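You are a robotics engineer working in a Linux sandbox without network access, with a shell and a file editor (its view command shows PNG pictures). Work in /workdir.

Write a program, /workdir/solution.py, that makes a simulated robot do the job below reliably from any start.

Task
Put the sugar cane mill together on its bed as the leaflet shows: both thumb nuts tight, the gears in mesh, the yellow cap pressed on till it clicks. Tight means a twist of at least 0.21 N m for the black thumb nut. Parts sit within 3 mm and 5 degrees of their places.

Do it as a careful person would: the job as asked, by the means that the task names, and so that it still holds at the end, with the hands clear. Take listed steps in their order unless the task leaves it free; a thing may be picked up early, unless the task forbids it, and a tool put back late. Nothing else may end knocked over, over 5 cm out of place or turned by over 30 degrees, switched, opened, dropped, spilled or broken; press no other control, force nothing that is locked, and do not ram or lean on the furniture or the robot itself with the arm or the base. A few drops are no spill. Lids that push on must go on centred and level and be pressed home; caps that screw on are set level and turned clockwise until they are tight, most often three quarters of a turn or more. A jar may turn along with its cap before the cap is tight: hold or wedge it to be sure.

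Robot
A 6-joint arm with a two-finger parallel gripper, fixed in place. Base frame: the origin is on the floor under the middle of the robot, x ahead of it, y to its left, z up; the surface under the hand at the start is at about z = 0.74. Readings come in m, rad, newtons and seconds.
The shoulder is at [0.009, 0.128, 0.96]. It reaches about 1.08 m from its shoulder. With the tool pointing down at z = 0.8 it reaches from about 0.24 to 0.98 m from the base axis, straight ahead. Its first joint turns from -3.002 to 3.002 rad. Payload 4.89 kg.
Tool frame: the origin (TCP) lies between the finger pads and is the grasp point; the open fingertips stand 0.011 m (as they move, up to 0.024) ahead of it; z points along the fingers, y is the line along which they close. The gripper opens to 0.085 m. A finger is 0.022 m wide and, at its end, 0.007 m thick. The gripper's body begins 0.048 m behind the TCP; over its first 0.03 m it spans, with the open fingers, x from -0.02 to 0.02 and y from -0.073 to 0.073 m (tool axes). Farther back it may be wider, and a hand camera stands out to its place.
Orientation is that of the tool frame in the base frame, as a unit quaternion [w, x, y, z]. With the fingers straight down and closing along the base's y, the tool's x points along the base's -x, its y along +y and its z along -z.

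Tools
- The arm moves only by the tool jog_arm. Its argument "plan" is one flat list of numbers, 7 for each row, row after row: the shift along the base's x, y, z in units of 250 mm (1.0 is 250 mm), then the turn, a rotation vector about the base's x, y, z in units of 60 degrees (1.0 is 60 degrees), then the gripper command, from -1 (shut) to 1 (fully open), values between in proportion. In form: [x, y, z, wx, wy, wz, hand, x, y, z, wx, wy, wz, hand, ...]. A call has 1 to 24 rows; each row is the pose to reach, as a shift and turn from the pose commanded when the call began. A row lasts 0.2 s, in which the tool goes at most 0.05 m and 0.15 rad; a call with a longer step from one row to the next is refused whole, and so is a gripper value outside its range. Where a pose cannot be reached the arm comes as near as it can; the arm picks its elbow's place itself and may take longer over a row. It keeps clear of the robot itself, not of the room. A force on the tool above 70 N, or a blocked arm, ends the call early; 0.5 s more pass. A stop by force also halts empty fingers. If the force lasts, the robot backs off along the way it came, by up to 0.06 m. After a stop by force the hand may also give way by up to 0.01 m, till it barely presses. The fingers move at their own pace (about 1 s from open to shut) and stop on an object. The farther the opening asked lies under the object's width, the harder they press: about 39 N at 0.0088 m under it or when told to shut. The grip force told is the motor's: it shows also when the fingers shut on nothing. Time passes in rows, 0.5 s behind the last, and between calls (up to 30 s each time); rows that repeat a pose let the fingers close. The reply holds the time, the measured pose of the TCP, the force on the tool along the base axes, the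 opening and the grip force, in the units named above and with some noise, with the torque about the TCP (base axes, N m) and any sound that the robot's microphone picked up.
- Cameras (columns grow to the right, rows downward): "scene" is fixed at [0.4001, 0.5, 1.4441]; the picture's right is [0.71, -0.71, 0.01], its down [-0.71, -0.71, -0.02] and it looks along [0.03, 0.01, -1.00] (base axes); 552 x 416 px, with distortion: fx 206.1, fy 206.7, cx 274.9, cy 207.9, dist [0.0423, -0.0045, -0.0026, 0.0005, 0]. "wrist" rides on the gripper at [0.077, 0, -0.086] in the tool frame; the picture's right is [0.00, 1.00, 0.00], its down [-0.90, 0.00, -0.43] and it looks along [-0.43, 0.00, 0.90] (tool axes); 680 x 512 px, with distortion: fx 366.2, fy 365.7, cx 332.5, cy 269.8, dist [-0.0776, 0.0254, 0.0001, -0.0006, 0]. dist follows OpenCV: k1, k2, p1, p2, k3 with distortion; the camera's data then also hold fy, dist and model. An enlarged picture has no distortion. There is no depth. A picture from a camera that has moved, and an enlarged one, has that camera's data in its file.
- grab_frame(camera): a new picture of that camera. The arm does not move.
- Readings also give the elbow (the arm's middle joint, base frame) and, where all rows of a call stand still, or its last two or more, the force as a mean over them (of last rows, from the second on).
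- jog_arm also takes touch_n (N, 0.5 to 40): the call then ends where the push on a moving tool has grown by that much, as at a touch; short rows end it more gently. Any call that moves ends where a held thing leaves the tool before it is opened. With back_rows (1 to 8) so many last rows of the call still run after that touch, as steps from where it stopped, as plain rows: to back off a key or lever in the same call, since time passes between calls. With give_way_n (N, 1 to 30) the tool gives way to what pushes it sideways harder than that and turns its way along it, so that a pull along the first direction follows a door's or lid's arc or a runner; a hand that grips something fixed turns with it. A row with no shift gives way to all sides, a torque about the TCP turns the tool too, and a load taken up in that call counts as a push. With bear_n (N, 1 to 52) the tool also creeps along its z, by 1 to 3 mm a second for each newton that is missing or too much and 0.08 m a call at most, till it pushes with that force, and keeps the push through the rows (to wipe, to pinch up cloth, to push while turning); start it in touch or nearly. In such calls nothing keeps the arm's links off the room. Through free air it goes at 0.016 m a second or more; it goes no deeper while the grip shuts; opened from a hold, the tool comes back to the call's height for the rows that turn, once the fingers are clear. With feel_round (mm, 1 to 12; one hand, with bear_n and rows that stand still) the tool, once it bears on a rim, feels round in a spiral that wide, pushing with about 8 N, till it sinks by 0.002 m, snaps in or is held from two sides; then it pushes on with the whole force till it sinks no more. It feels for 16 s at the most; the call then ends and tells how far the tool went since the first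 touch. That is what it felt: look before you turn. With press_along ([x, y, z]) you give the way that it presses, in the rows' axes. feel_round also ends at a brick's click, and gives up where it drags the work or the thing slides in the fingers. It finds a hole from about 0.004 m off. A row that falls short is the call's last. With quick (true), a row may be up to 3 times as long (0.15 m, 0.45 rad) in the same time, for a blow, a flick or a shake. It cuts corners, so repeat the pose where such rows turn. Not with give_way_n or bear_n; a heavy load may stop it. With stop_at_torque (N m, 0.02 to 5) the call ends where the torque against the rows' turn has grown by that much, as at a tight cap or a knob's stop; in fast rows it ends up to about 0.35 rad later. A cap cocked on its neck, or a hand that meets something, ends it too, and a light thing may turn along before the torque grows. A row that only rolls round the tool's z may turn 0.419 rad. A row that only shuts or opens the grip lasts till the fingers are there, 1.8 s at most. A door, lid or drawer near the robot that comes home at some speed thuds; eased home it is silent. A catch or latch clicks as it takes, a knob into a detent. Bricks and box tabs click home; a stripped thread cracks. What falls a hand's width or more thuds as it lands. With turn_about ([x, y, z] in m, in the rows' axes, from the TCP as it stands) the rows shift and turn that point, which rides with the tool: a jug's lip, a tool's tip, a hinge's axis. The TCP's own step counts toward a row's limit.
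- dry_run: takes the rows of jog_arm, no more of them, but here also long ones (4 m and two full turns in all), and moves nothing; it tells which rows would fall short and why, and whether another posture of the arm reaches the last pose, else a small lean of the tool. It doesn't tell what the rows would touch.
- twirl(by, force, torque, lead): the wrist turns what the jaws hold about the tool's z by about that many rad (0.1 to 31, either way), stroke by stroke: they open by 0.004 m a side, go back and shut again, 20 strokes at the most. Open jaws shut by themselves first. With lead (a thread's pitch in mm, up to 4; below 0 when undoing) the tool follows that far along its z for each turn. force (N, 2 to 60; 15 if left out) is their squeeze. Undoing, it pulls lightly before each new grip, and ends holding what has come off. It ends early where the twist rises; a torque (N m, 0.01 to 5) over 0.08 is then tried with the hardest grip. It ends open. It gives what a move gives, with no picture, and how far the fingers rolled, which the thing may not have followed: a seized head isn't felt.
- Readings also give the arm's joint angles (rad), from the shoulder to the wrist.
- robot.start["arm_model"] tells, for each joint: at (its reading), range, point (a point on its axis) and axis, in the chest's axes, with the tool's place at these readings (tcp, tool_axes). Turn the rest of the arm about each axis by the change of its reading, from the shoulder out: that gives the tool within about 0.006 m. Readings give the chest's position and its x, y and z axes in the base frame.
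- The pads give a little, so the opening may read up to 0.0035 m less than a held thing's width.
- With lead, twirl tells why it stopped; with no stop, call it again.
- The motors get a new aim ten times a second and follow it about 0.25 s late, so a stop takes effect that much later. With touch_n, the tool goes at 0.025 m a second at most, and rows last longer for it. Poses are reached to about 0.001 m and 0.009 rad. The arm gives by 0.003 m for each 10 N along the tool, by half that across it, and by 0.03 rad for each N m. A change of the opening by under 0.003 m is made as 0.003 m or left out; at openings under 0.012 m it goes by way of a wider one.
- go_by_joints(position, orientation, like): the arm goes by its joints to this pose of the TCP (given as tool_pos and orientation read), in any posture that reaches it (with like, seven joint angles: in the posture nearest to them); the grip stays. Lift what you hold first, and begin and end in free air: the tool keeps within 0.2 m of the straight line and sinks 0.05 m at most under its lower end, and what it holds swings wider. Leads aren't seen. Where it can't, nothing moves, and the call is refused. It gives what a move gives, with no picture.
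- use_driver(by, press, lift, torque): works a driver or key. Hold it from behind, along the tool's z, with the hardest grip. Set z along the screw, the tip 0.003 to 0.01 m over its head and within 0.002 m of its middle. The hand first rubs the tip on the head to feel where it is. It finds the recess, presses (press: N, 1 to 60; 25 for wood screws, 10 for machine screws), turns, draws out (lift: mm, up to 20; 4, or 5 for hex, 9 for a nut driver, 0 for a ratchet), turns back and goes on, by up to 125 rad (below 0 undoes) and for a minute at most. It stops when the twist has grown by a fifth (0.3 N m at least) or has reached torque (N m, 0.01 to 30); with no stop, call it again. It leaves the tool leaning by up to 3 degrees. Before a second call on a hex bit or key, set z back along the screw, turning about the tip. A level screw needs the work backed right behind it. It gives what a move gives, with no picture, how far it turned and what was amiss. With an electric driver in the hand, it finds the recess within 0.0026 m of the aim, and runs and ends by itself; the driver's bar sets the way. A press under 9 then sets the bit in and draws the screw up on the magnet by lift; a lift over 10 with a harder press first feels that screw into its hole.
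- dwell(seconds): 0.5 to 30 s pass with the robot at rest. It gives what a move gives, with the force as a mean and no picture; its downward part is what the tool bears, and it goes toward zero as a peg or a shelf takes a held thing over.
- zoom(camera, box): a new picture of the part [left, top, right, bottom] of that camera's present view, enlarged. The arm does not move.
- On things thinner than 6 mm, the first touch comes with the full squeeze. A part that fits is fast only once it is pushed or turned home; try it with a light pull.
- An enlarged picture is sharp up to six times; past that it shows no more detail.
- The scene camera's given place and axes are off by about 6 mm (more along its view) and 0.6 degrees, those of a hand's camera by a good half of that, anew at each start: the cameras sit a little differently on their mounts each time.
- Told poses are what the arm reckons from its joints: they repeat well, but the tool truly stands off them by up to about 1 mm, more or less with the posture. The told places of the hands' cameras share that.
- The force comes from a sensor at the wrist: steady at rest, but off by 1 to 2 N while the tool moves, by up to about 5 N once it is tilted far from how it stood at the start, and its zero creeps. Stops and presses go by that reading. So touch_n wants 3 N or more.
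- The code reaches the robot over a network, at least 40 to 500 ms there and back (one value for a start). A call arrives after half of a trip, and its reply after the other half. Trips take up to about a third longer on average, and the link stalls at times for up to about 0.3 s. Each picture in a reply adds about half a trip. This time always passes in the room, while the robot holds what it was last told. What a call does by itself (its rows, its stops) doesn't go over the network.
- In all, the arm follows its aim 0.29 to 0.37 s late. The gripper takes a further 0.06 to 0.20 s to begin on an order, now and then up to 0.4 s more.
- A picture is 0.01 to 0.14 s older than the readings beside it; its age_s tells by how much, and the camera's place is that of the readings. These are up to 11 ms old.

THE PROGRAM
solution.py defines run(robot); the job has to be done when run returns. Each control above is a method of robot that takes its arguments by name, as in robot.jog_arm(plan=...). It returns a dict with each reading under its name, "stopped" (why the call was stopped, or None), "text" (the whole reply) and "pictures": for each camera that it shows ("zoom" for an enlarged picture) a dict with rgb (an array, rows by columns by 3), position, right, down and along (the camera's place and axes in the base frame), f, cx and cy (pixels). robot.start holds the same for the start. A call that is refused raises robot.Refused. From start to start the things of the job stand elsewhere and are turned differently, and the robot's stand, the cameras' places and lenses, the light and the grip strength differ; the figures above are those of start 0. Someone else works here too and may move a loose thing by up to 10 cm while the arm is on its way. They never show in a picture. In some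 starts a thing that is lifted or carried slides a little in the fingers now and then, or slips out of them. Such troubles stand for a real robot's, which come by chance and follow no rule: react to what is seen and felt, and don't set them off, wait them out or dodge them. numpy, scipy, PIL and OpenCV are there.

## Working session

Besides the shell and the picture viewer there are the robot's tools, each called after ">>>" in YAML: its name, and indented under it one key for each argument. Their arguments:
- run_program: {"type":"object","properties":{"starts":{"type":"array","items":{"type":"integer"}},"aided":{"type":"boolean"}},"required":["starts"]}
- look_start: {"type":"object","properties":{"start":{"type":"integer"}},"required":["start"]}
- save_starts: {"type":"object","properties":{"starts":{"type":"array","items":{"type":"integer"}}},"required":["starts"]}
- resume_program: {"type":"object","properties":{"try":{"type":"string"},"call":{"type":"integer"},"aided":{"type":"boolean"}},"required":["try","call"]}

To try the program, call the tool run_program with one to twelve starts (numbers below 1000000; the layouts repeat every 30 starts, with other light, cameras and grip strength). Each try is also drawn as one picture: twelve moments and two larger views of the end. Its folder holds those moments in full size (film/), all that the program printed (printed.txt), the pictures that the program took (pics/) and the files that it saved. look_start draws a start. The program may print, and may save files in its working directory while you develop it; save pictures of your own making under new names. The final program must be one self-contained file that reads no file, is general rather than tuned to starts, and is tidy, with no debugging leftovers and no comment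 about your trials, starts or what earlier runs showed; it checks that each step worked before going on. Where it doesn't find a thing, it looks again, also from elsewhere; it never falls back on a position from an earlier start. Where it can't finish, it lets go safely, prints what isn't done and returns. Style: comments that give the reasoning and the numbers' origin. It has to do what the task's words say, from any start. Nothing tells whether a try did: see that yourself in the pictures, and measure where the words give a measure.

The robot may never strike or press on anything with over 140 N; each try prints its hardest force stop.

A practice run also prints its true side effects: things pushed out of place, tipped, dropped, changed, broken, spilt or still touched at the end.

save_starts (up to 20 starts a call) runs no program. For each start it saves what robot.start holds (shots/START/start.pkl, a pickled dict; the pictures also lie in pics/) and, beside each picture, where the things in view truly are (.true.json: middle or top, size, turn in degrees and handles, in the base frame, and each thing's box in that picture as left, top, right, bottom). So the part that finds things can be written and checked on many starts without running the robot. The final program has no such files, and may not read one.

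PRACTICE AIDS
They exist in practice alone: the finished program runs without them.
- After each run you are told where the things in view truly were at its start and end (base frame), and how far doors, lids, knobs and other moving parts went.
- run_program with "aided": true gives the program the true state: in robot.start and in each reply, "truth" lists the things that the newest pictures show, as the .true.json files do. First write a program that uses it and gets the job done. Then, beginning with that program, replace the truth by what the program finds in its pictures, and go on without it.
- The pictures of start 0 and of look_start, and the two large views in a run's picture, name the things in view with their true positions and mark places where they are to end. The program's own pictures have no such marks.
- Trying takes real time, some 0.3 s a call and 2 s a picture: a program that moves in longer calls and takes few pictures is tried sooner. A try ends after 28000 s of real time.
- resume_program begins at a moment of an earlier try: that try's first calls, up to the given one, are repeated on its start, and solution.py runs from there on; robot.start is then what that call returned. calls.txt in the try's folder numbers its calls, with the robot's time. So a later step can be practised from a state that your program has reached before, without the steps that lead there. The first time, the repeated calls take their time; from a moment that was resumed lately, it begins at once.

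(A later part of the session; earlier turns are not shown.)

View /tmp/c.png

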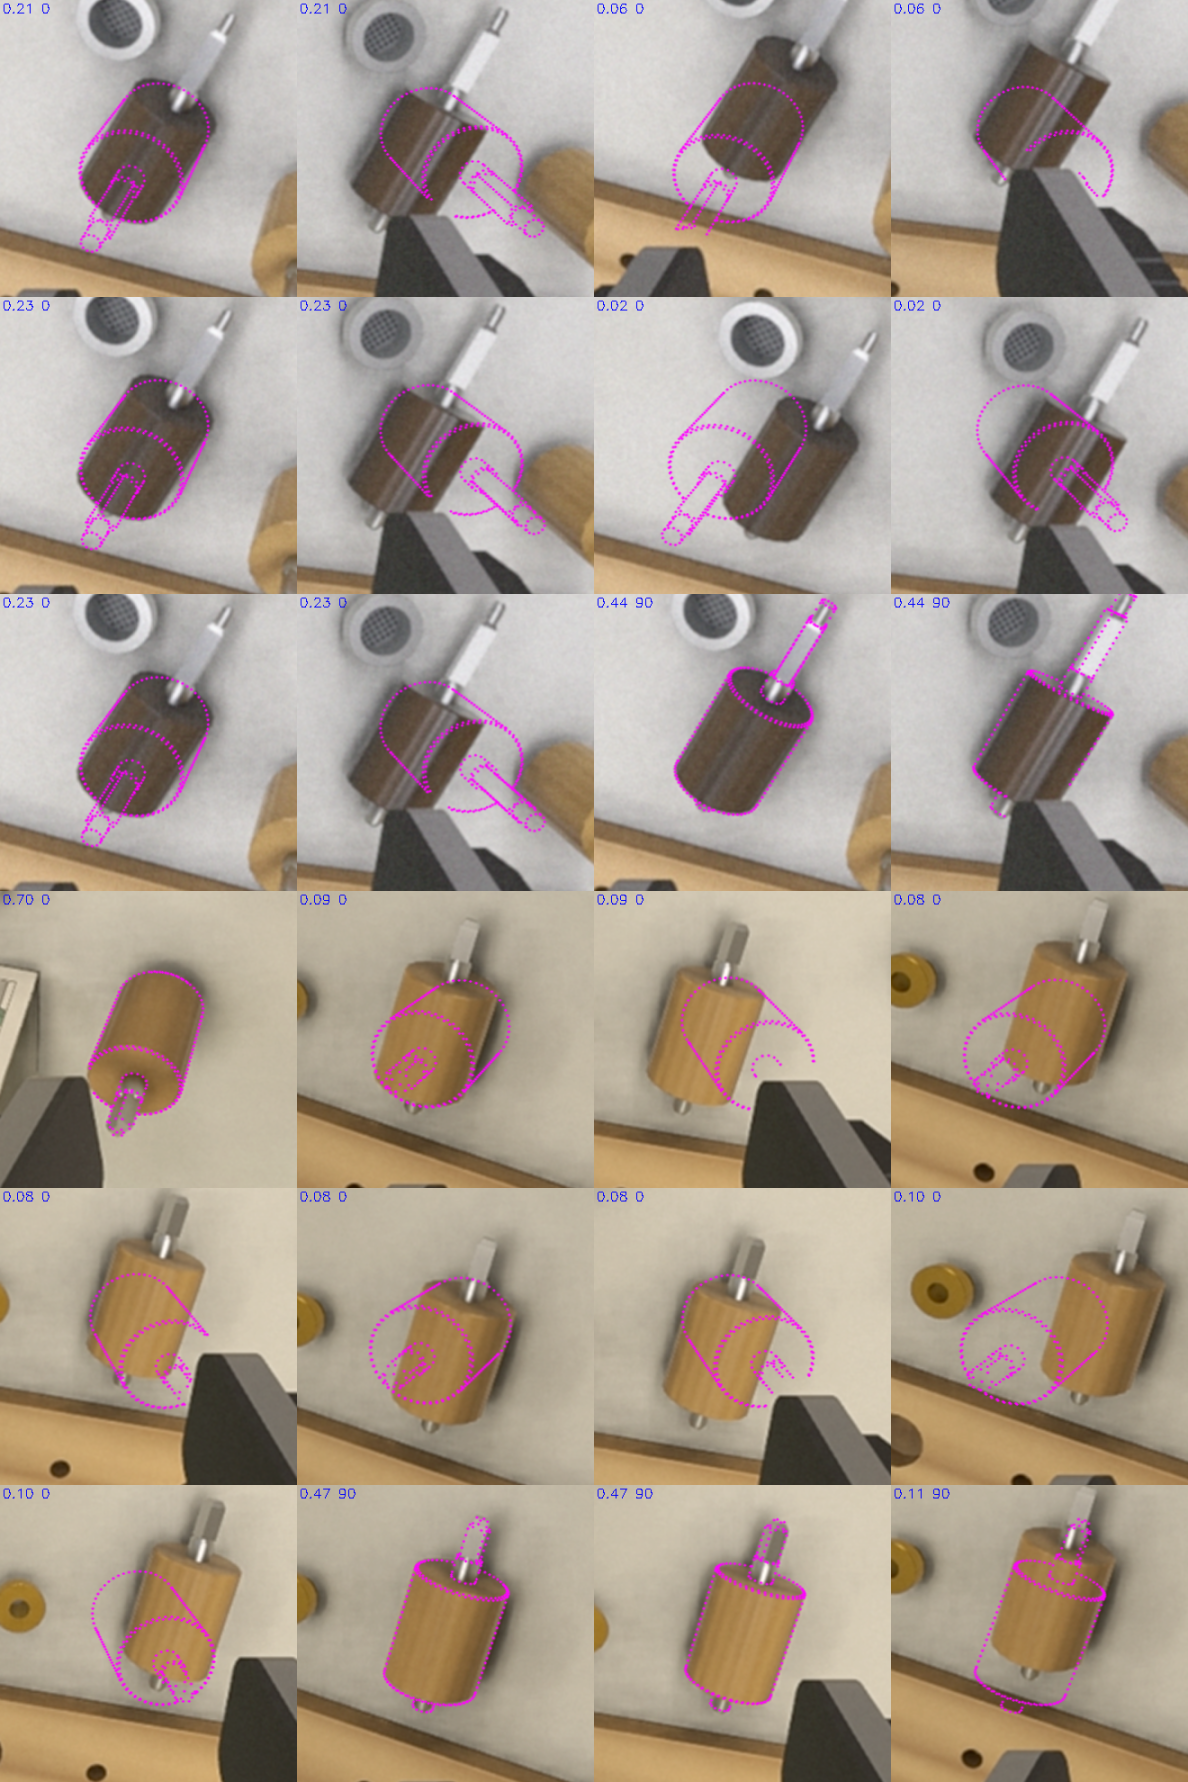

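```bash
cd /workdir; ls; wc -l src/* dev/*.py; cat src/00* 2>/dev/null; cat src/10_geometry.py src/20_models.py
```

```text
__pycache__
dev
pics
runs
shots
solution.py
src
start0
   279 src/10_geometry.py
   165 src/20_models.py
   182 src/30_vision.py
   134 src/40_arm.py
   167 src/50_find.py
   124 src/60_scene.py
   304 src/70_plan.py
    40 dev/base0.py
    23 dev/bed0.py
     4 dev/ed.py
    15 dev/head.py
    43 dev/layout.py
  1355 dev/lib.py
    38 dev/meas.py
    25 dev/meas2.py
    10 dev/meas3.py
    13 dev/mont.py
     7 dev/showlog.py
     9 dev/t_bed.py
    34 dev/t_cal.py
    24 dev/t_cal2.py
    36 dev/t_cal3.py
    24 dev/t_col.py
    14 dev/t_crop.py
    16 dev/t_find.py
    12 dev/t_kind.py
   117 dev/tail_exp.py
    42 dev/tail_survey.py
    36 dev/tail_survey2.py
     7 dev/truth.py
    34 dev/util.py
    62 dev/vis0.py
  3395 total
"""Put the sugar cane mill together as its leaflet shows.

The hand camera is calibrated on the bed and the fingers, and the table is surveyed. Then
each part in turn is looked at, taken with a grasp that clears its neighbours, measured in
the fingers, lowered onto its place by feel, let go and looked at again.

Lengths are in metres and angles in radians, except in the tables of shapes (millimetres).
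A pose is a 4 x 4 matrix. The parts' sizes were measured in close-up pictures.
"""
import itertools
from functools import cached_property, lru_cache

import cv2
import numpy as np
from scipy.optimize import least_squares
from scipy.spatial import cKDTree
from scipy.spatial.transform import Rotation

MM = 0.001
DEG = np.pi / 180
UP = np.array([0.0, 0.0, 1.0])


class Setback(Exception):
    """A step did not work; looking again and repeating it may."""


class GiveUp(Exception):
    """The job cannot be finished."""


# ---------------------------------------------------------------------------- poses

def frame(axes=np.eye(3), origin=(0, 0, 0)):
    pose = np.eye(4)
    pose[:3, :3], pose[:3, 3] = axes, origin
    return pose


def shift(x=0.0, y=0.0, z=0.0):
    return frame(origin=(x, y, z))


def turn(x=0.0, y=0.0, z=0.0):
    """The pose that is turned by this rotation vector."""
    return frame(Rotation.from_rotvec([x, y, z]).as_matrix())


def twist(six):
    return shift(*six[:3]) @ turn(*six[3:6])


def inverse(pose):
    return frame(pose[:3, :3].T, -pose[:3, :3].T @ pose[:3, 3])


def carry(pose, points):
    """Points given in a pose's own axes, in the axes that the pose is given in."""
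    return np.asarray(points, float) @ pose[:3, :3].T + pose[:3, 3]


def turn_between(start, end):
    return Rotation.from_matrix(end[:3, :3] @ start[:3, :3].T).as_rotvec()


def swing(source, target):
    """The shortest rotation vector that turns one unit vector into another."""
    axis = np.cross(source, target)
    size = np.linalg.norm(axis)
    return axis / max(size, 1e-12) * np.arctan2(size, np.dot(source, target))


def turned(pose, rotation):
    """A pose turned about its own origin by a rotation vector in the outer axes."""
    return frame(turn(*rotation)[:3, :3] @ pose[:3, :3], pose[:3, 3])


def raised(pose, height):
    return shift(z=height) @ pose


def heading(vector):
    return np.arctan2(vector[1], vector[0])


def wrap(angle, period=2 * np.pi):
    return (angle + period / 2) % period - period / 2


def lean(axis):
    """The angle between an axis and the vertical, up or down."""
    return np.arccos(min(1.0, abs(axis[2])))


def upright(pose):
    return pose[2, 2] > np.cos(8 * DEG)


def about(point, rotation):
    return shift(*point) @ turn(*rotation) @ shift(*-point)


def six_of(pose):
    """The shift and the rotation vector that `twist` makes into this pose."""
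    return np.r_[pose[:3, 3], Rotation.from_matrix(pose[:3, :3]).as_rotvec()]


def apart(first, second):
    return np.linalg.norm(first[:3, 3] - second[:3, 3])


def between(start, end, share, roll=None):
    """A pose on the straight way between two: it tips the shortest way and rolls about its z."""
    tip = swing(start[:3, 2], end[:3, 2])
    shortest = turn_between(turned(start, tip), end) @ end[:3, 2]
    roll = shortest if roll is None else roll + wrap(shortest - roll)
    return shift(*(end[:3, 3] - start[:3, 3]) * share) @ turned(start, tip * share) @ turn(z=roll * share)


def hand_down(yaw, pitch=0.0):
    """Fingers down, the camera looking towards `yaw`; a positive pitch makes it look steeper."""
    return turn(z=yaw) @ turn(y=np.pi + pitch)


# ---------------------------------------------------------------------------- shapes

def spaced(low, high, step):
    return np.linspace(low, high, int(np.ceil(abs(high - low) / step)) + 1)


def ring_edge(radius, z, x, y, step):
    """Edge samples, each a point and the edge's direction there."""
    count = int(np.clip(2 * np.pi * radius / step, 12, 72))
    angle = (np.arange(count) + 0.5) * 2 * np.pi / count
    cos, sin = np.cos(angle), np.sin(angle)
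    return np.c_[x + radius * cos, y + radius * sin, z + 0 * cos, -sin, cos, 0 * cos]


def line_edge(start, end, step):
    along = np.subtract(end, start)
    length = np.linalg.norm(along)
    count = int(np.clip(length / step, 1, 30))
    share = (np.arange(count)[:, None] + 0.5) / count
    return np.c_[start + share * along, np.tile(along / length, (count, 1))]


def outline(corners):
    return list(zip(corners, corners[1:] + corners[:1]))


def box_lines(x0, x1, y0, y1, z0, z1):
    low, high = ([(x0, y0, z), (x1, y0, z), (x1, y1, z), (x0, y1, z)] for z in (z0, z1))
    return outline(low) + outline(high) + list(zip(low, high))


def drum_table(drums):
    return np.array([(*drum, 0, 0)[:5] for drum in drums], float).reshape(-1, 5) * MM


class Shape:
    """A rigid thing made of upright drums and boxes, with the edges that a camera sees of it.

    drums: (radius, low, high, x, y); boxes: (x0, x1, y0, y1, z0, z1); rims: (radius, z, x, y)
    of holes; lines: pairs of points. Plain drums and boxes hide things but show no edges.
    `hull` stands in for the shape where room is reckoned.
    """

    def __init__(self, drums=(), boxes=(), rims=(), lines=(), plain_drums=(), plain_boxes=(), hull=None):
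        self.walls = drum_table(drums)
        self.drums = drum_table([*drums, *plain_drums])
        self.boxes = np.array([*boxes, *plain_boxes], float).reshape(-1, 6) * MM
        self.rings = [np.array((*rim, 0, 0)[:4]) * MM for rim in rims]
        self.rings += [(r, z, x, y) for r, low, high, x, y in self.walls for z in (low, high)]
        self.lines = np.array([*lines, *(line for box in boxes for line in box_lines(*box))], float) * MM
        self.hull = hull or self
        self._fixed_edges = {}

    def edges(self, eye, step):
        """Samples of the edges and drum outlines that can be seen from `eye`."""
        grade = round(np.log(step) * 3)
        if grade not in self._fixed_edges:
            self._fixed_edges[grade] = np.vstack([ring_edge(*ring, step) for ring in self.rings]
                                                 + [line_edge(*line, step) for line in self.lines])
        found = [self._fixed_edges[grade]]
        for radius, low, high, x, y in self.walls:
            away = eye[:2] - (x, y)
            if np.linalg.norm(away) > radius:
                half = np.arccos(radius / np.linalg.norm(away))
                for angle in (heading(away) - half, heading(away) + half):
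                    foot = np.array([x + radius * np.cos(angle), y + radius * np.sin(angle), 0])
                    found.append(line_edge(foot + low * UP, foot + high * UP, step))
        found = np.vstack(found)
        return found[~self.hides(found[:, :3], eye)]

    def hides(self, points, eye, grown=-0.15 * MM):
        """Which points lie behind the thing; it is shrunk a little so as not to hide its own skin."""
        ray = eye - points
        ray = np.where(np.abs(ray) < 1e-9, 1e-9, ray)
        cuts = [(self.boxes[:, None, k::2] + side * grown - points) / ray for k, side in ((0, -1), (1, 1))]
        enter, leave = np.minimum(*cuts).max(2), np.maximum(*cuts).min(2)
        hidden = (np.maximum(enter, 0) < np.minimum(leave, 1)).any(0)
        flat = (ray[:, :2] ** 2).sum(1)
        for radius, low, high, x, y in self.drums:
            off = points[:, :2] - (x, y)
            middle = -(off * ray[:, :2]).sum(1) / flat
            half = middle ** 2 - ((off ** 2).sum(1) - (radius + grown) ** 2) / flat
            half = np.sqrt(np.maximum(half, 0))
            cuts = (low - grown - points[:, 2]) / ray[:, 2], (high + grown - points[:, 2]) / ray[:, 2]
            enter = np.maximum(middle - half, np.minimum(*cuts))
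            leave = np.minimum(middle + half, np.maximum(*cuts))
            hidden |= np.maximum(enter, 0) < np.minimum(leave, 1)
        return hidden

    def distance(self, points):
        """Signed distances from points to the hull."""
        outs = [np.maximum(box[0::2] - points, points - box[1::2]).T for box in self.hull.boxes]
        outs += [(np.hypot(points[:, 0] - x, points[:, 1] - y) - radius,
                  np.maximum(low - points[:, 2], points[:, 2] - high), np.full(len(points), -1.0))
                 for radius, low, high, x, y in self.hull.drums]
        outs = np.array(outs)
        return (np.sqrt((np.maximum(outs, 0) ** 2).sum(1)) + np.minimum(outs.max(1), 0)).min(0)

    @cached_property
    def corners(self):
        """The extreme points of the hull's solids."""
        boxes = [list(itertools.product(*box.reshape(3, 2))) for box in self.hull.boxes]
        drums = [ring_edge(r, z, x, y, r / 4)[:, :3] for r, *ends, x, y in self.hull.drums for z in ends]
        return np.vstack(boxes + drums)

    @cached_property
    def clouds(self):
        """Points on each solid of the hull, closer together than a finger is thick unless it is large."""
        clouds = []
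        for box in self.hull.boxes:
            sides = [spaced(a, b, max(3.5 * MM, (b - a) / 50)) for a, b in box.reshape(3, 2)]
            grid = np.stack(np.meshgrid(*sides), -1).reshape(-1, 3)
            clouds.append(grid[(np.isclose(grid, box[0::2]) | np.isclose(grid, box[1::2])).any(1)])
        for radius, low, high, x, y in self.hull.drums:
            rings = [(radius, z) for z in spaced(low, high, 3.5 * MM)]
            rings += [(r, z) for r in spaced(0, radius, 5 * MM)[:-1] for z in (low, high)]
            clouds.append(np.vstack([ring_edge(r, z, x, y, 3.5 * MM)[:, :3] for r, z in rings]))
        return clouds

    @cached_property
    def skin(self):
        return np.vstack(self.clouds)

    @cached_property
    def middle(self):
        return (self.corners.min(0) + self.corners.max(0)) / 2

    @cached_property
    def size(self):
        """The radius of a ball round the middle that holds it."""
        return np.linalg.norm(self.corners - self.middle, axis=1).max()


class Thing:
    """A shape at a pose; `kind` is set for the loose things that are found by their colour."""

    def __init__(self, shape, pose, kind=None):
        self.shape, self.pose, self.kind = shape, pose, kind

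    @property
    def skin(self):
        return carry(self.pose, self.shape.skin)

    @property
    def middle(self):
        return carry(self.pose, self.shape.middle)

    def distance(self, points):
        return self.shape.distance(carry(inverse(self.pose), points))

    def hides(self, points, eye, grown):
        back = inverse(self.pose)
        return self.shape.hides(carry(back, points), carry(back, eye), grown)


# ---------------------------------------------------------------------------- the mill

# The bed's axes: the origin is the middle bush hole in the bed's floor, x runs along the row
# of holes (to the right as the leaflet draws it) and y points away from the spout.
TABLE_NOMINAL = 0.74
FLOOR_HEIGHT = 34 * MM
TABLE_XS, TABLE_YS = (-0.65, 0.65), (-0.27, 0.43)      # the table that the bed is bolted to
ROLLER_XS = (0, -50, 50)
STUD_XS = (-105, 105)
DRAIN_Y = -52
BED_RIMS = [(9.55, 0, x, 0) for x in ROLLER_XS] + [(15.6, 0, 0, DRAIN_Y)]
BED_WALLS = [(-130, 130, -80, -76, 0, 5), (-130, 130, 41, 45, 0, 5),
             (-130, -126, -80, 45, 0, 5), (126, 130, -80, 45, 0, 5)]
BED_SOLIDS = BED_WALLS + [
    (-130, 130, -80, 45, -20, 0),
    (-128, -98, -70, 37, -34, -20), (98, 128, -70, 37, -34, -20),       # feet
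    (-154, -128, -13, 13, -34, -26), (128, 154, -13, 13, -34, -26),     # bolted tabs
    (-5, 5, -101, -80, -20, -7)]                                        # spout
STUDS = [(3.9, 0, 100, x, 0) for x in STUD_XS]
BED_HOLES = Shape(rims=BED_RIMS, plain_drums=STUDS, plain_boxes=BED_WALLS)
BED = Shape(rims=BED_RIMS, plain_drums=STUDS, plain_boxes=BED_SOLIDS,
            lines=outline([(-130, -80, 5), (130, -80, 5), (130, 45, 5), (-130, 45, 5)]))

# The leaflet's board: y runs up its face, which leans back from its foot on the table.
LEAFLET_SLOPE = 62 * DEG
LEAFLET = Shape(plain_boxes=[(-210, 210, 0, 330, -4, 0)],
                lines=outline([(-210, 0, 0), (210, 0, 0), (210, 330, 0), (-210, 330, 0)]))


def square(side, z):
    half = side / 2
    return outline([(half, half, z), (-half, half, z), (-half, -half, z), (half, -half, z)])


def teeth(z):
    """The flanks and tips of a gear's twelve teeth, four of which face the flats of its bore."""
    tooth = [(20, -2.7, z), (24.5, -2.5, z), (28, -1.1, z), (28, 1.1, z), (24.5, 2.5, z), (20, 2.7, z)]
    rows = [carry(turn(z=k * 30 * DEG), tooth) for k in range(12)]
    return [pair for row in rows for pair in zip(row, row[1:])]


def bevelled(radius, low, high, bevel=0.5):
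    """A drum with both rims broken, as two drums."""
    return [(radius, low + bevel, high - bevel), (radius - bevel, low, high)]


def roller(square_top, pin=(), lines=()):
    """A roller from the tip of its journal: body, round neck, square shaft and the king's pin."""
    return Shape(drums=[(5, 2, 16), *bevelled(22.7, 16, 76, 0.8), (6, 76, 87), *pin], plain_drums=[(3.5, 0, 2)],
                 boxes=[(-4.2, 4.2, -4.2, 4.2, 87, square_top)], lines=lines)


def ring_marks(radius, *heights):
    return [(radius * np.cos(a), radius * np.sin(a), z) for z in heights for a in np.arange(8) * np.pi / 4]


class Kind:
    """A sort of loose thing. Its own z is its axis as it is fitted, measured from its underside.

    marks: points within it that show its colour from any side; bare: points that do not, which
    tell it from a shadow. period: the turn about z that leaves it looking the same (0 if it is
    round). holds: (x, low, high, width) of upright stretches that the fingers can pinch.
    tilts: how it may stand when it is laid out; upsets: how else it may lie after a fall.
    """

    def __init__(self, name, count, shape, colour, marks, holds=(), period=0, tilts=(0,), upsets=(), bare=()):
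        self.name, self.count, self.shape, self.colour, self.holds = name, count, shape, colour, holds
        self.marks, self.bare, self.period = np.array(marks, float) * MM, np.reshape(bare, (-1, 3)) * MM, period * DEG
        self.tilts, self.upsets = ([np.multiply(t if np.ndim(t) else (0, t, 0), DEG) for t in some]
                                   for some in (tilts, upsets))
        self.core = self.marks.mean(0)
        self.radius = np.linalg.norm((shape.skin - self.core)[:, :2], axis=1).max()

    def resting(self, tilt, level):
        """Its pose on a level surface, turned by the rotation vector `tilt`, with its core above the origin."""
        pose = turn(*tilt) @ shift(*-self.core)
        return raised(pose, level - carry(pose, self.shape.skin)[:, 2].min())

    def at(self, pose):
        return Thing(self.shape, pose, self)


# A roller stands on a narrow tip, so it may have toppled, or lean on something.
ROLLER = dict(marks=ring_marks(17, 20, 45, 70), holds=[(0, 16, 76, 46)], period=90, tilts=(0, 90, 75, 60, 45, 30))
SIDE = Kind("side roller", 2, roller(104, lines=square(5.4, 108)), "wood", **ROLLER)
KING = Kind("king roller", 1, roller(121, [(3.7, 121, 132)]), "dark", **ROLLER)
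SQUARES = {SIDE: Shape(boxes=[(-4.2, 4.2, -4.2, 4.2, 87, 104)]), KING: Shape(boxes=[(-4.2, 4.2, -4.2, 4.2, 87, 121)])}
RACK = Kind("rack", 1, Shape(boxes=[(-144, 144, -34, 34, 0, 20)],
                             rims=[(15.6, 20, 109, 0)] + [(5.6, 20, x, 0) for x in (39, -35, -109)]),
            "wood", [(x, y, 18) for x in (-138, -70, 0, 70, 138) for y in (-28, 28)], period=360)
PLATE = Kind("top plate", 1, Shape(boxes=[(-122, 122, -22, 22, 0, 10)],
                                   rims=[(6.5, 10, x, 0) for x in ROLLER_XS] + [(4.7, 10, x, 0) for x in STUD_XS]),
             "green", [(x, y, 8) for x in (-118, -75, -25, 25, 75, 118) for y in (-17, 17)],
             [(x, 0, 10, 44) for x in (0, -15, 15, -45, 45, -75, 75, -110, 110)], 180)
GEAR = Kind("gear", 3, Shape(drums=[(12, 10, 22)], plain_drums=[(20, 0, 10)],
                             lines=teeth(10) + square(9.2, 22) + square(9.2, 0),
                             hull=Shape(drums=[(28, 0, 10), (12, 10, 22)])),
            "red", ring_marks(18, 8), [(0, 10, 22, 24)], 90, upsets=(180, 143))
CRANK = Kind("crank", 1, Shape(drums=[(12.5, 0, 12)], boxes=[(10, 118, -8, 8, 3, 11)], lines=square(9.2, 12),
                               plain_drums=[(10.5, 11, 53, 110, 0), (7, 53, 58, 110, 0)], rims=[(9.5, 55, 110, 0)]),
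             "wood", np.add(ring_marks(6, 25, 45), (110, 0, 0)),
             [(x, 3, 11, 16) for x in (50, 35, 65, 76)] + [(110, 30, 52, 22)], 360, upsets=((90, 0, 0), (-90, 0, 0)))
BUSH = Kind("bush", 3, Shape(drums=[(9, 0, 12), *bevelled(14, 12, 20)], rims=[(5.4, 20), (5.4, 0)]),
            "yellow", ring_marks(11, 17), [(0, 12, 20, 28)], upsets=(180, 90, 68))
CAP = Kind("cap", 1, Shape(drums=[(11, 0, 11)], rims=[(10.7, 13), (4, 0)],
                           plain_drums=[(10.7, 11, 13), (9.5, 13, 14.3), (6, 14.3, 15.7)]),
           "yellow", ring_marks(7, 9) + [(0, 0, 9)], [(0, 0, 13, 22)], upsets=(180, 90))
NUT = Kind("thumb nut", 2, Shape(drums=bevelled(14.8, 3, 15), plain_drums=[(11, 0, 3)], rims=[(4.2, 15), (4.2, 0)]),
           "dark", ring_marks(11, 11), [(0, 3, 15, 30)], upsets=(180, 90), bare=ring_marks(26, 8))
STRAINER = Kind("strainer", 1, Shape(drums=[(15, 0, 12), *bevelled(19, 12, 21)], rims=[(13, 21)]),
                "shade", ring_marks(8, 18), [(0, 12, 21, 38)], upsets=(180, 90, 72), bare=ring_marks(16, 21))
PILLAR = Kind("pillar", 2, Shape(drums=bevelled(11, 0, 70), rims=[(4.4, 70), (4.4, 0)]),
              "shade", ring_marks(2, 70), [(0, 0, 70, 22)], upsets=(90,), bare=ring_marks(8, 70))
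# Large and plainly coloured things first, so that their holes and shadows are accounted for.
KINDS = [RACK, PLATE, GEAR, SIDE, KING, CRANK, BUSH, CAP, NUT, STRAINER, PILLAR]

# The leaflet's steps in their order: the part, its seat in the bed's axes, its turn there, and the
# height above the seat at which it first meets a hole or a shaft. With a tooth of the king's gear
# pointing along the row, the side gears mesh when they stand half a tooth (15 degrees) round.
STEPS = ([(STRAINER, (0, DRAIN_Y, -12), 0, 12)]
         + [(BUSH, (x, 0, -12), 0, 12) for x in ROLLER_XS]
         + [(KING, (0, 0, -8), 0, 16)] + [(SIDE, (x, 0, -8), 15, 16) for x in ROLLER_XS[1:]]
         + [(PILLAR, (x, 0, 0), 0, 100) for x in STUD_XS]
         + [(PLATE, (0, 0, 70), 0, 55)]
         + [(NUT, (x, 0, 80), 0, 20) for x in STUD_XS]
         + [(GEAR, (0, 0, 80), 0, 45)] + [(GEAR, (x, 0, 80), 15, 21) for x in ROLLER_XS[1:]]
         + [(CRANK, (0, 0, 102), 0, 23), (CAP, (0, 0, 115), 0, 10)])


# ---------------------------------------------------------------------------- the hand

# Where the hand camera is meant to sit in the tool's axes: right, down, along and place.
CAMERA_TILT = 25.5 * DEG
MOUNT = shift(0.077, 0, -0.086) @ turn(y=-CAMERA_TILT) @ turn(z=np.pi / 2)
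FULL_OPENING = 0.085
# Crisp edges of the wide open fingers: their bevels, their pads and their ends.
FINGER_EDGES = np.vstack([line_edge(np.multiply(a, (1, side, 1)) * MM, np.multiply(b, (1, side, 1)) * MM, 0.7 * MM)
                          for side in (1, -1) for a, b in [
                              ((11, 44.37, 4), (11, 44.37, -21)), ((11, 49.54, 4), (11, 49.54, -21)),
                              ((11, 44.6, 7.45), (11, 48.6, 7.45)), ((-11, 42.93, 3), (-11, 42.93, -19)),
                              ((-5, 42.6, 10.15), (5, 42.6, 10.15))]])


def fingertip(opening):
    """How far the tips stand ahead of the TCP: 10.3 mm when open, then on the arc of a 57 mm link."""
    return (np.sqrt(57.2 ** 2 - (opening / MM / 2 - 5.3) ** 2) - 33.0) * MM


@lru_cache(64)
def hand_shape(opening, whole=True):
    """The gripper in the tool's axes; if `whole`, with its camera and the wrist."""
    pad, tip = opening / MM / 2, fingertip(opening) / MM
    finger = [(-11, 11, pad, pad + 7, tip - 38, tip),
              (-8, 8, pad + 7, pad + 13, tip - 38, tip - 6),
              (-19.5, 19.5, pad + 1, pad + 16, tip - 52, tip - 37),
              (-14, 14, pad + 16, pad + 34, tip - 60, tip - 42),
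              (-14, 14, pad + 20, max(50, pad + 34), tip - 72, tip - 55),
              (-19.5, 19.5, max(pad - 12, 3), pad + 12, tip - 68, tip - 50)]
    other = [(x0, x1, -y1, -y0, z0, z1) for x0, x1, y0, y1, z0, z1 in finger]
    body = [(-19.5, 19.5, -30, 30, -100, -48), (-19.5, 19.5, -72, 72, -98, tip - 68)]
    fittings = [(-56, -30, -14, 14, -123, -83), (30, 70, -8, 8, -128, -102), (62, 99, -15, 15, -117, -81)]
    wrist = [(39, -190, -99), (60, -300, -190)]
    return Shape(plain_boxes=finger + other + body + fittings * whole, plain_drums=wrist * whole)
```

```bash
cd /workdir; cat src/30_vision.py src/40_arm.py
```

```text
# ---------------------------------------------------------------------------- pictures

class View:
    """One undistorted picture and the pose of the camera that took it."""

    def __init__(self, picture, mount_error=np.eye(4), opening=None):
        axes = np.array([picture["right"], picture["down"], picture["along"]]).T
        self.told = frame(Rotation.from_matrix(axes).as_matrix(), picture["position"])
        self.pose = self.told @ mount_error
        self.tool = self.told @ inverse(MOUNT)
        self.focal = picture["f"]
        self.centre = np.array([picture["cx"], picture["cy"]])
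        self.rgb = np.asarray(picture["rgb"])
        self.size = np.array(self.rgb.shape[1::-1])
        self.hand = [] if opening is None else [Thing(hand_shape(round(opening, 4), False), self.tool)]
        self._cache = {}

    def cached(self, key, make):
        if key not in self._cache:
            self._cache[key] = make()
        return self._cache[key]

    def project(self, seen):
        """Pixels of points given in the camera's axes."""
        return seen[..., :2] / np.maximum(seen[..., 2:], 1e-3) * self.focal + self.centre

    def pixels(self, points):
        return self.project(carry(inverse(self.pose), points))

    def inside(self, pixels):
        return ((pixels > 2) & (pixels < self.size - 3)).all(-1)

    def on_plane(self, pixels, height):
        """Where the rays through these pixels meet the level plane at this height."""
        flat = (np.asarray(pixels, float) - self.centre) / self.focal
        rays = np.concatenate([flat, np.ones_like(flat[..., :1])], -1) @ self.pose[:3, :3].T
        return self.pose[:3, 3] + rays * (height - self.pose[2, 3]) / np.minimum(rays[..., 2:], -1e-3)

    def pixel_size(self, point):
        return np.linalg.norm(point - self.pose[:3, 3]) / self.focal

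    def shows(self, point):
        """Whether a point is in the picture and not behind the fingers."""
        return bool(self.inside(self.pixels(point))) and not any(
            hand.hides(point[None], self.pose[:3, 3], 0)[0] for hand in self.hand)

    def outlines(self, thing):
        """The top height and the outline in pixels of each of a thing's solids."""
        def make():
            found = []
            for cloud in thing.shape.clouds:
                points = carry(thing.pose, cloud)
                seen = carry(inverse(self.pose), points)
                pixels = self.project(seen[seen[:, 2] > 0.02])
                if len(pixels) > 2:
                    found.append((points[:, 2].max(), cv2.convexHull(np.round(pixels).astype(np.int32))))
            return found
        return self.cached((thing.shape, thing.pose.tobytes()), make)

    def heights(self, things, colour, within):
        """For each pixel, how high the tallest known solid in it stands: what is lower may be hidden.

        Things of this colour count as 2 m high, and so does all beyond the thing `within`, if one is given.
        """
        heights = np.full(self.rgb.shape[:2], 0 if within is None else 2, np.float32)
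        solids = [(2.0 if thing.kind and thing.kind.colour == colour else top, corners)
                  for thing in [*self.hand, *things, within] if thing for top, corners in self.outlines(thing)]
        for top, corners in sorted(solids, key=lambda solid: solid[0]):
            cv2.fillConvexPoly(heights, corners, float(top))
        return cv2.dilate(heights, np.ones((5, 5)))

    def paint(self, colour, white):
        """Where the picture shows one of the parts' colours; `white` is the table's colour.

        The limits lie between the parts' measured spreads of log colour ratio and of lightness.
        """
        def make():
            rgb = cv2.blur(self.rgb.astype(np.float32), (3, 3)) / white + 0.02
            red, blue = np.log(rgb[..., 0] / rgb[..., 1]), np.log(rgb[..., 2] / rgb[..., 1])
            light = rgb.mean(2)
            plain = light[(np.abs(red) < 0.06) & (np.abs(blue) < 0.1) & (light > 0.6)]
            light = light / (np.median(plain) if plain.size > 0.1 * light.size else 1.0)
            grey = (np.abs(red) < 0.22) & (blue > -0.3)
            return {"green": red < -0.25, "red": red > 0.42,
                    "wood": (red > 0.08) & (red < 0.35) & (blue > -0.65) & (blue < -0.16) & (light > 0.38),
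                    "yellow": (red > -0.15) & (red < 0.4) & (blue < np.where(light > 0.9, -0.22, -0.55)),
                    "dark": grey & (light < 0.56), "shade": grey & (light < 0.68)}
        return self.cached("paint", make)[colour]

    @cached_property
    def tones(self):
        """Logarithmic colour, so that an edge counts the same in shade as in light."""
        return cv2.GaussianBlur(np.log(self.rgb + np.float32(25)), (0, 0), 0.8)

    def edge_field(self, blur):
        """Twice the edge normal's angle as (cos, sin), shrunk where the edge is no more than grain."""
        def make():
            gx, gy = (cv2.Sobel(self.tones, -1, *order) / 8 for order in ((1, 0), (0, 1)))
            xx, yy, xy = (cv2.GaussianBlur(p.sum(2), (0, 0), blur) for p in (gx * gx, gy * gy, gx * gy))
            return np.dstack([xx - yy, 2 * xy]) / (xx + yy + 3 * np.median(xx + yy))[..., None]
        return self.cached(blur, make)

    def edges(self, shape, pose, blockers=(), spacing=5):
        """A shape's edge samples that this picture can show, about `spacing` pixels apart."""
        eye = self.pose[:3, 3]
        edges = shape.edges(carry(inverse(pose), eye), spacing * self.pixel_size(carry(pose, shape.middle)))
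        points = carry(pose, edges[:, :3])
        free = self.inside(self.pixels(points))
        for other in [*self.hand, *blockers]:
            free &= ~other.hides(points, eye, 0.3 * MM)
        return edges[free]

    def trace(self, edges, pose, offsets=np.zeros(3)):
        """Pixels and picture normals of edge samples at a pose in the camera's axes."""
        points = carry(pose, edges[:, :3]) + offsets
        pixels = self.project(points)
        along = self.project(points + 1e-5 * edges[:, 3:] @ pose[:3, :3].T) - pixels
        return pixels, along[..., ::-1] * (1, -1) / (np.linalg.norm(along, axis=-1, keepdims=True) + 1e-12)

    def agreement(self, edges, pose, offsets=np.zeros((1, 3)), blur=1.0):
        """For each offset of a pose, how well the picture's edges follow a shape's: 0 is chance, 1 is all."""
        if len(edges) == 0:
            return np.zeros(len(offsets))
        pixels, normals = self.trace(edges, inverse(self.pose) @ pose, (offsets @ self.pose[:3, :3])[:, None])
        field = sample(self.edge_field(blur), pixels)
        nx, ny = normals[..., 0], normals[..., 1]
        return (field[..., 0] * (nx * nx - ny * ny) + field[..., 1] * 2 * nx * ny).mean(1)

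    def crossings(self, pixels, normals, reach):
        """Places (pixels along each normal) and strengths of the edges that the normals cross."""
        steps = np.arange(-reach - 1, reach + 1.1, 0.5)
        line = pixels[:, None] + steps[:, None] * normals[:, None]
        beside = (normals[:, ::-1] * (1, -1))[:, None]
        profile = sum(sample(self.tones, line + k * beside, cv2.BORDER_REPLICATE) for k in (-1.5, 0, 1.5)) / 3
        slope = np.linalg.norm(profile[:, 2:] - profile[:, :-2], axis=2)
        before, here, after = slope[:, :-2], slope[:, 1:-1], slope[:, 2:]
        peak = (here > before) & (here >= after)
        fine = 0.25 * (before - after) / np.where(peak, before - 2 * here + after, -1)
        return steps[2:-2] + fine * peak, here * peak


def sample(image, pixels, border=cv2.BORDER_CONSTANT):
    """An image's values at rows of pixels, in batches that OpenCV can take."""
    return np.concatenate([cv2.remap(image, pixels[k:k + 30000].astype(np.float32), None, cv2.INTER_LINEAR,
                                     borderMode=border) for k in range(0, len(pixels), 30000)])


def fit_edges(sightings, spread, widths):
    """Fit unknowns, all zero at first, so that model edges fall on picture edges.

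    sightings: (view, edge samples, function from the unknowns to the pose in the camera's axes).
    spread: how far each unknown is likely to be from zero. widths: how far, in pixels, an edge
    is looked for in each round. Every nearby picture edge pulls by its strength and nearness,
    so that a wrong neighbour loses out as the width shrinks.
    """
    sightings = [s for s in sightings if len(s[1])]
    unknowns, prior = np.zeros(len(spread)), np.diag(np.asarray(spread, float) ** -2)
    for width in widths if sightings else ():
        slopes, places, strengths = [], [], []
        for view, edges, pose_of in sightings:
            pixels, normals = view.trace(edges, pose_of(unknowns))
            moved = [view.project(carry(pose_of(unknowns + nudge), edges[:, :3]))
                     for nudge in 1e-5 * np.eye(len(spread))]
            slopes.append(((np.array(moved) - pixels) * normals).sum(2).T / 1e-5)
            place, strength = view.crossings(pixels, normals, int(2.5 * width) + 2)
            places.append(place)
            strengths.append(strength * view.inside(pixels)[:, None])
        slopes, places, strengths = np.vstack(slopes), np.vstack(places), np.vstack(strengths)
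        step = np.zeros(len(spread))
        for _ in range(8):
            miss = (places - (slopes @ step)[:, None]) / width
            pull = np.minimum(strengths, 0.3) ** 2 * np.exp(-0.5 * miss ** 2)
            # Steps in tone under 3 % a pixel are mostly grain or shading.
            pull /= pull.sum(1, keepdims=True) + 0.03 ** 2
            # Neighbouring samples err alike, so only about one in four is worth counting.
            scale = 0.25 / width ** 2
            step = np.linalg.solve(scale * (slopes.T * pull.sum(1)) @ slopes + prior,
                                   scale * slopes.T @ (pull * places).sum(1) - prior @ unknowns)
        unknowns = unknowns + step
    return unknowns


# ---------------------------------------------------------------------------- the arm

ROW_SHIFT, ROW_TURN, MOST_ROWS = 0.048, 0.14, 24     # just inside what jog_arm allows
JOINTS = [0, 1, 3, 4, 5, 6]                          # the third of the seven readings is a dummy


class Arm:
    """Moves, grips and pictures, with the latest readings."""

    def __init__(self, robot):
        self.robot = robot
        self.model = {key: np.array(value) for key, value in robot.start["arm_model"].items()}
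        self.chest = frame(np.array(robot.start["chest axes"]).T, robot.start["chest position"])
        self.foot = carry(self.chest, self.model["point"][0])
        self.mount_error = np.eye(4)
        self.heard = ""
        # The told places of the TCP and of the camera differ by a steady fraction of a millimetre.
        # The camera's has more digits, so the readings are brought into line with it.
        self.bias = np.zeros(3)
        self.read(robot.start)
        self.grip = 2 * min(self.opening / FULL_OPENING, 1.0) - 1
        self.frame_size = np.array(robot.start["pictures"]["wrist"]["rgb"].shape[1::-1])
        self.lens = robot.start["pictures"]["wrist"]

    def read(self, reply):
        w, x, y, z = reply["orientation"]
        self.pose = frame(Rotation.from_quat([x, y, z, w]).as_matrix(), reply["tool_pos"] + self.bias)
        self.joints = np.array(reply["joint angles"])[JOINTS]
        self.opening = reply["gripper_width"]
        self.force = np.array(reply.get("mean force", reply["force"]))
        self.squeeze = reply["gripper_force"]
        self.heard += str(reply.get("heard") or "")
        return reply

    def forward(self, joints):
        """The tool's pose at these joint angles, and each joint's axis and a point on it."""
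        pose, axes, points = self.chest, [], []
        for k, angle in zip(JOINTS, joints):
            point, axis = self.model["point"][k], self.model["axis"][k]
            axes.append(pose[:3, :3] @ axis)
            points.append(carry(pose, point))
            pose = pose @ shift(*point) @ turn(*axis * (angle - self.model["at"][k])) @ shift(*-point)
        return pose @ frame(self.model["tool_axes"].T, self.model["tcp"]), np.array(axes), np.array(points)

    def solve(self, target):
        """Joint angles for a pose in the start's elbow-up posture, or None if it is awkward to reach."""
        joints = self.model["at"][JOINTS].astype(float)
        home = self.forward(joints)[0]
        joints[0] += wrap(heading(target[:3, 3] - self.foot) - heading(home[:3, 3] - self.foot))
        joints[5] += wrap(joints[0] - self.model["at"][0] - heading(target[:3, 1]) + heading(home[:3, 1]))
        for _ in range(25):
            pose, axes, points = self.forward(joints)
            error = np.r_[target[:3, 3] - pose[:3, 3], turn_between(pose, target)]
            if np.abs(error).max() < 1e-4:
                break
            slopes = np.c_[np.cross(axes, pose[:3, 3] - points), axes].T
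            step = np.linalg.solve(slopes.T @ slopes + 1e-5 * np.eye(6), slopes.T @ error)
            joints += step / max(1.0, np.abs(step).max() / 0.5)
        else:
            return None
        joints[5] = wrap(joints[5])
        # Keep off the stretched elbow, the wrist's singular line and the roll's stops, and do not
        # fold the upper arm back to where the robot's own camera mast stands.
        easy = joints[1] > -0.25 and 0.3 < joints[2] < 2.6 and 0.4 < joints[4] < 2.74 and abs(joints[5]) < 2.85
        return joints if easy else None

    def jog(self, steps, **options):
        """Run rows, each a shift and a rotation vector from where the tool is aimed now."""
        rows = np.c_[np.array(steps) / np.repeat([0.25, 60 * DEG], 3), np.full(len(steps), self.grip)]
        return self.read(self.robot.jog_arm(plan=rows.ravel().tolist(), **options))

    def way_to(self, start, end, joints, speed=0.2):
        """Poses 0.2 s apart on the straight way to `end`, rolling the way round that the wrist allows."""
        final = self.solve(end)
        roll = None if final is None else (final[5] - joints[5]) - (final[0] - joints[0])
        angle = 10 * np.linalg.norm(turn_between(start, between(start, end, 0.1, roll)))
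        # Eased rows peak at 1.5 times their mean length.
        count = int(1.5 * max(apart(start, end) / min(0.2 * speed, ROW_SHIFT), angle / ROW_TURN)) + 1
        share = np.arange(count + 1) / count
        return [between(start, end, s, roll) for s in share ** 2 * (3 - 2 * share)]

    def follow(self, poses, **options):
        """Run through poses, the first of which is where the tool is; the reason for an early end, if any."""
        for first in range(0, len(poses) - 1, MOST_ROWS):
            base = poses[first]
            reply = self.jog([np.r_[pose[:3, 3] - base[:3, 3], turn_between(base, pose)]
                              for pose in poses[first + 1:first + 1 + MOST_ROWS]], **options)
            if reply["stopped"] or "out of reach" in reply["text"]:
                return reply["stopped"] or "out of reach"
        return None

    def move(self, *targets, speed=0.2):
        """Go straight from pose to pose through free air."""
        poses, joints = [self.pose], self.joints
        for target in targets:
            poses += self.way_to(poses[-1], target, joints, speed)[1:]
            joints = joints if (solved := self.solve(target)) is None else solved
        ended = self.follow(poses + poses[-1:])
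        if ended:
            raise Setback(f"a move ended early: {ended}")

    def feel(self, way, step=1 * MM, force=3.0):
        """Go by the vector `way` in short rows until something is touched; whether it was."""
        count = int(np.ceil(np.linalg.norm(way) / step))
        ended = self.follow([shift(*way * k / count) @ self.pose for k in range(count + 1)], touch_n=force)
        if ended and "force on the tool changed" not in ended:
            raise Setback(f"a move ended early: {ended}")
        return bool(ended)

    def weigh(self):
        """The steady force on the tool."""
        self.read(self.robot.dwell(seconds=0.5))
        return self.force

    def set_opening(self, opening):
        self.grip = float(np.clip(2 * opening / FULL_OPENING - 1, -1, 1))
        self.jog(np.zeros((2, 6)))

    def picture(self, point=None, span=None):
        """An enlarged hand camera picture `span` wide round a point, or the whole view."""
        box = np.r_[0, 0, self.frame_size]
        if point is not None:
            seen = carry(inverse(self.pose @ MOUNT @ self.mount_error), point)
            middle = seen[:2] / seen[2] * self.lens["f"] + (self.lens["cx"], self.lens["cy"])
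            half = self.frame_size / 2 * np.clip(span / seen[2] * self.lens["f"] / self.frame_size[0], 1 / 6, 1)
            middle = np.clip(middle, half, self.frame_size - half)
            box = np.r_[middle - half, middle + half]
        reply = self.robot.zoom(camera="wrist", box=[int(round(edge)) for edge in box])
        view = View(reply["pictures"]["zoom"], self.mount_error, self.opening)
        self.bias = self.bias + 0.3 * (view.tool[:3, 3] - self.pose[:3, 3])
        self.pose = view.tool
        return view
```

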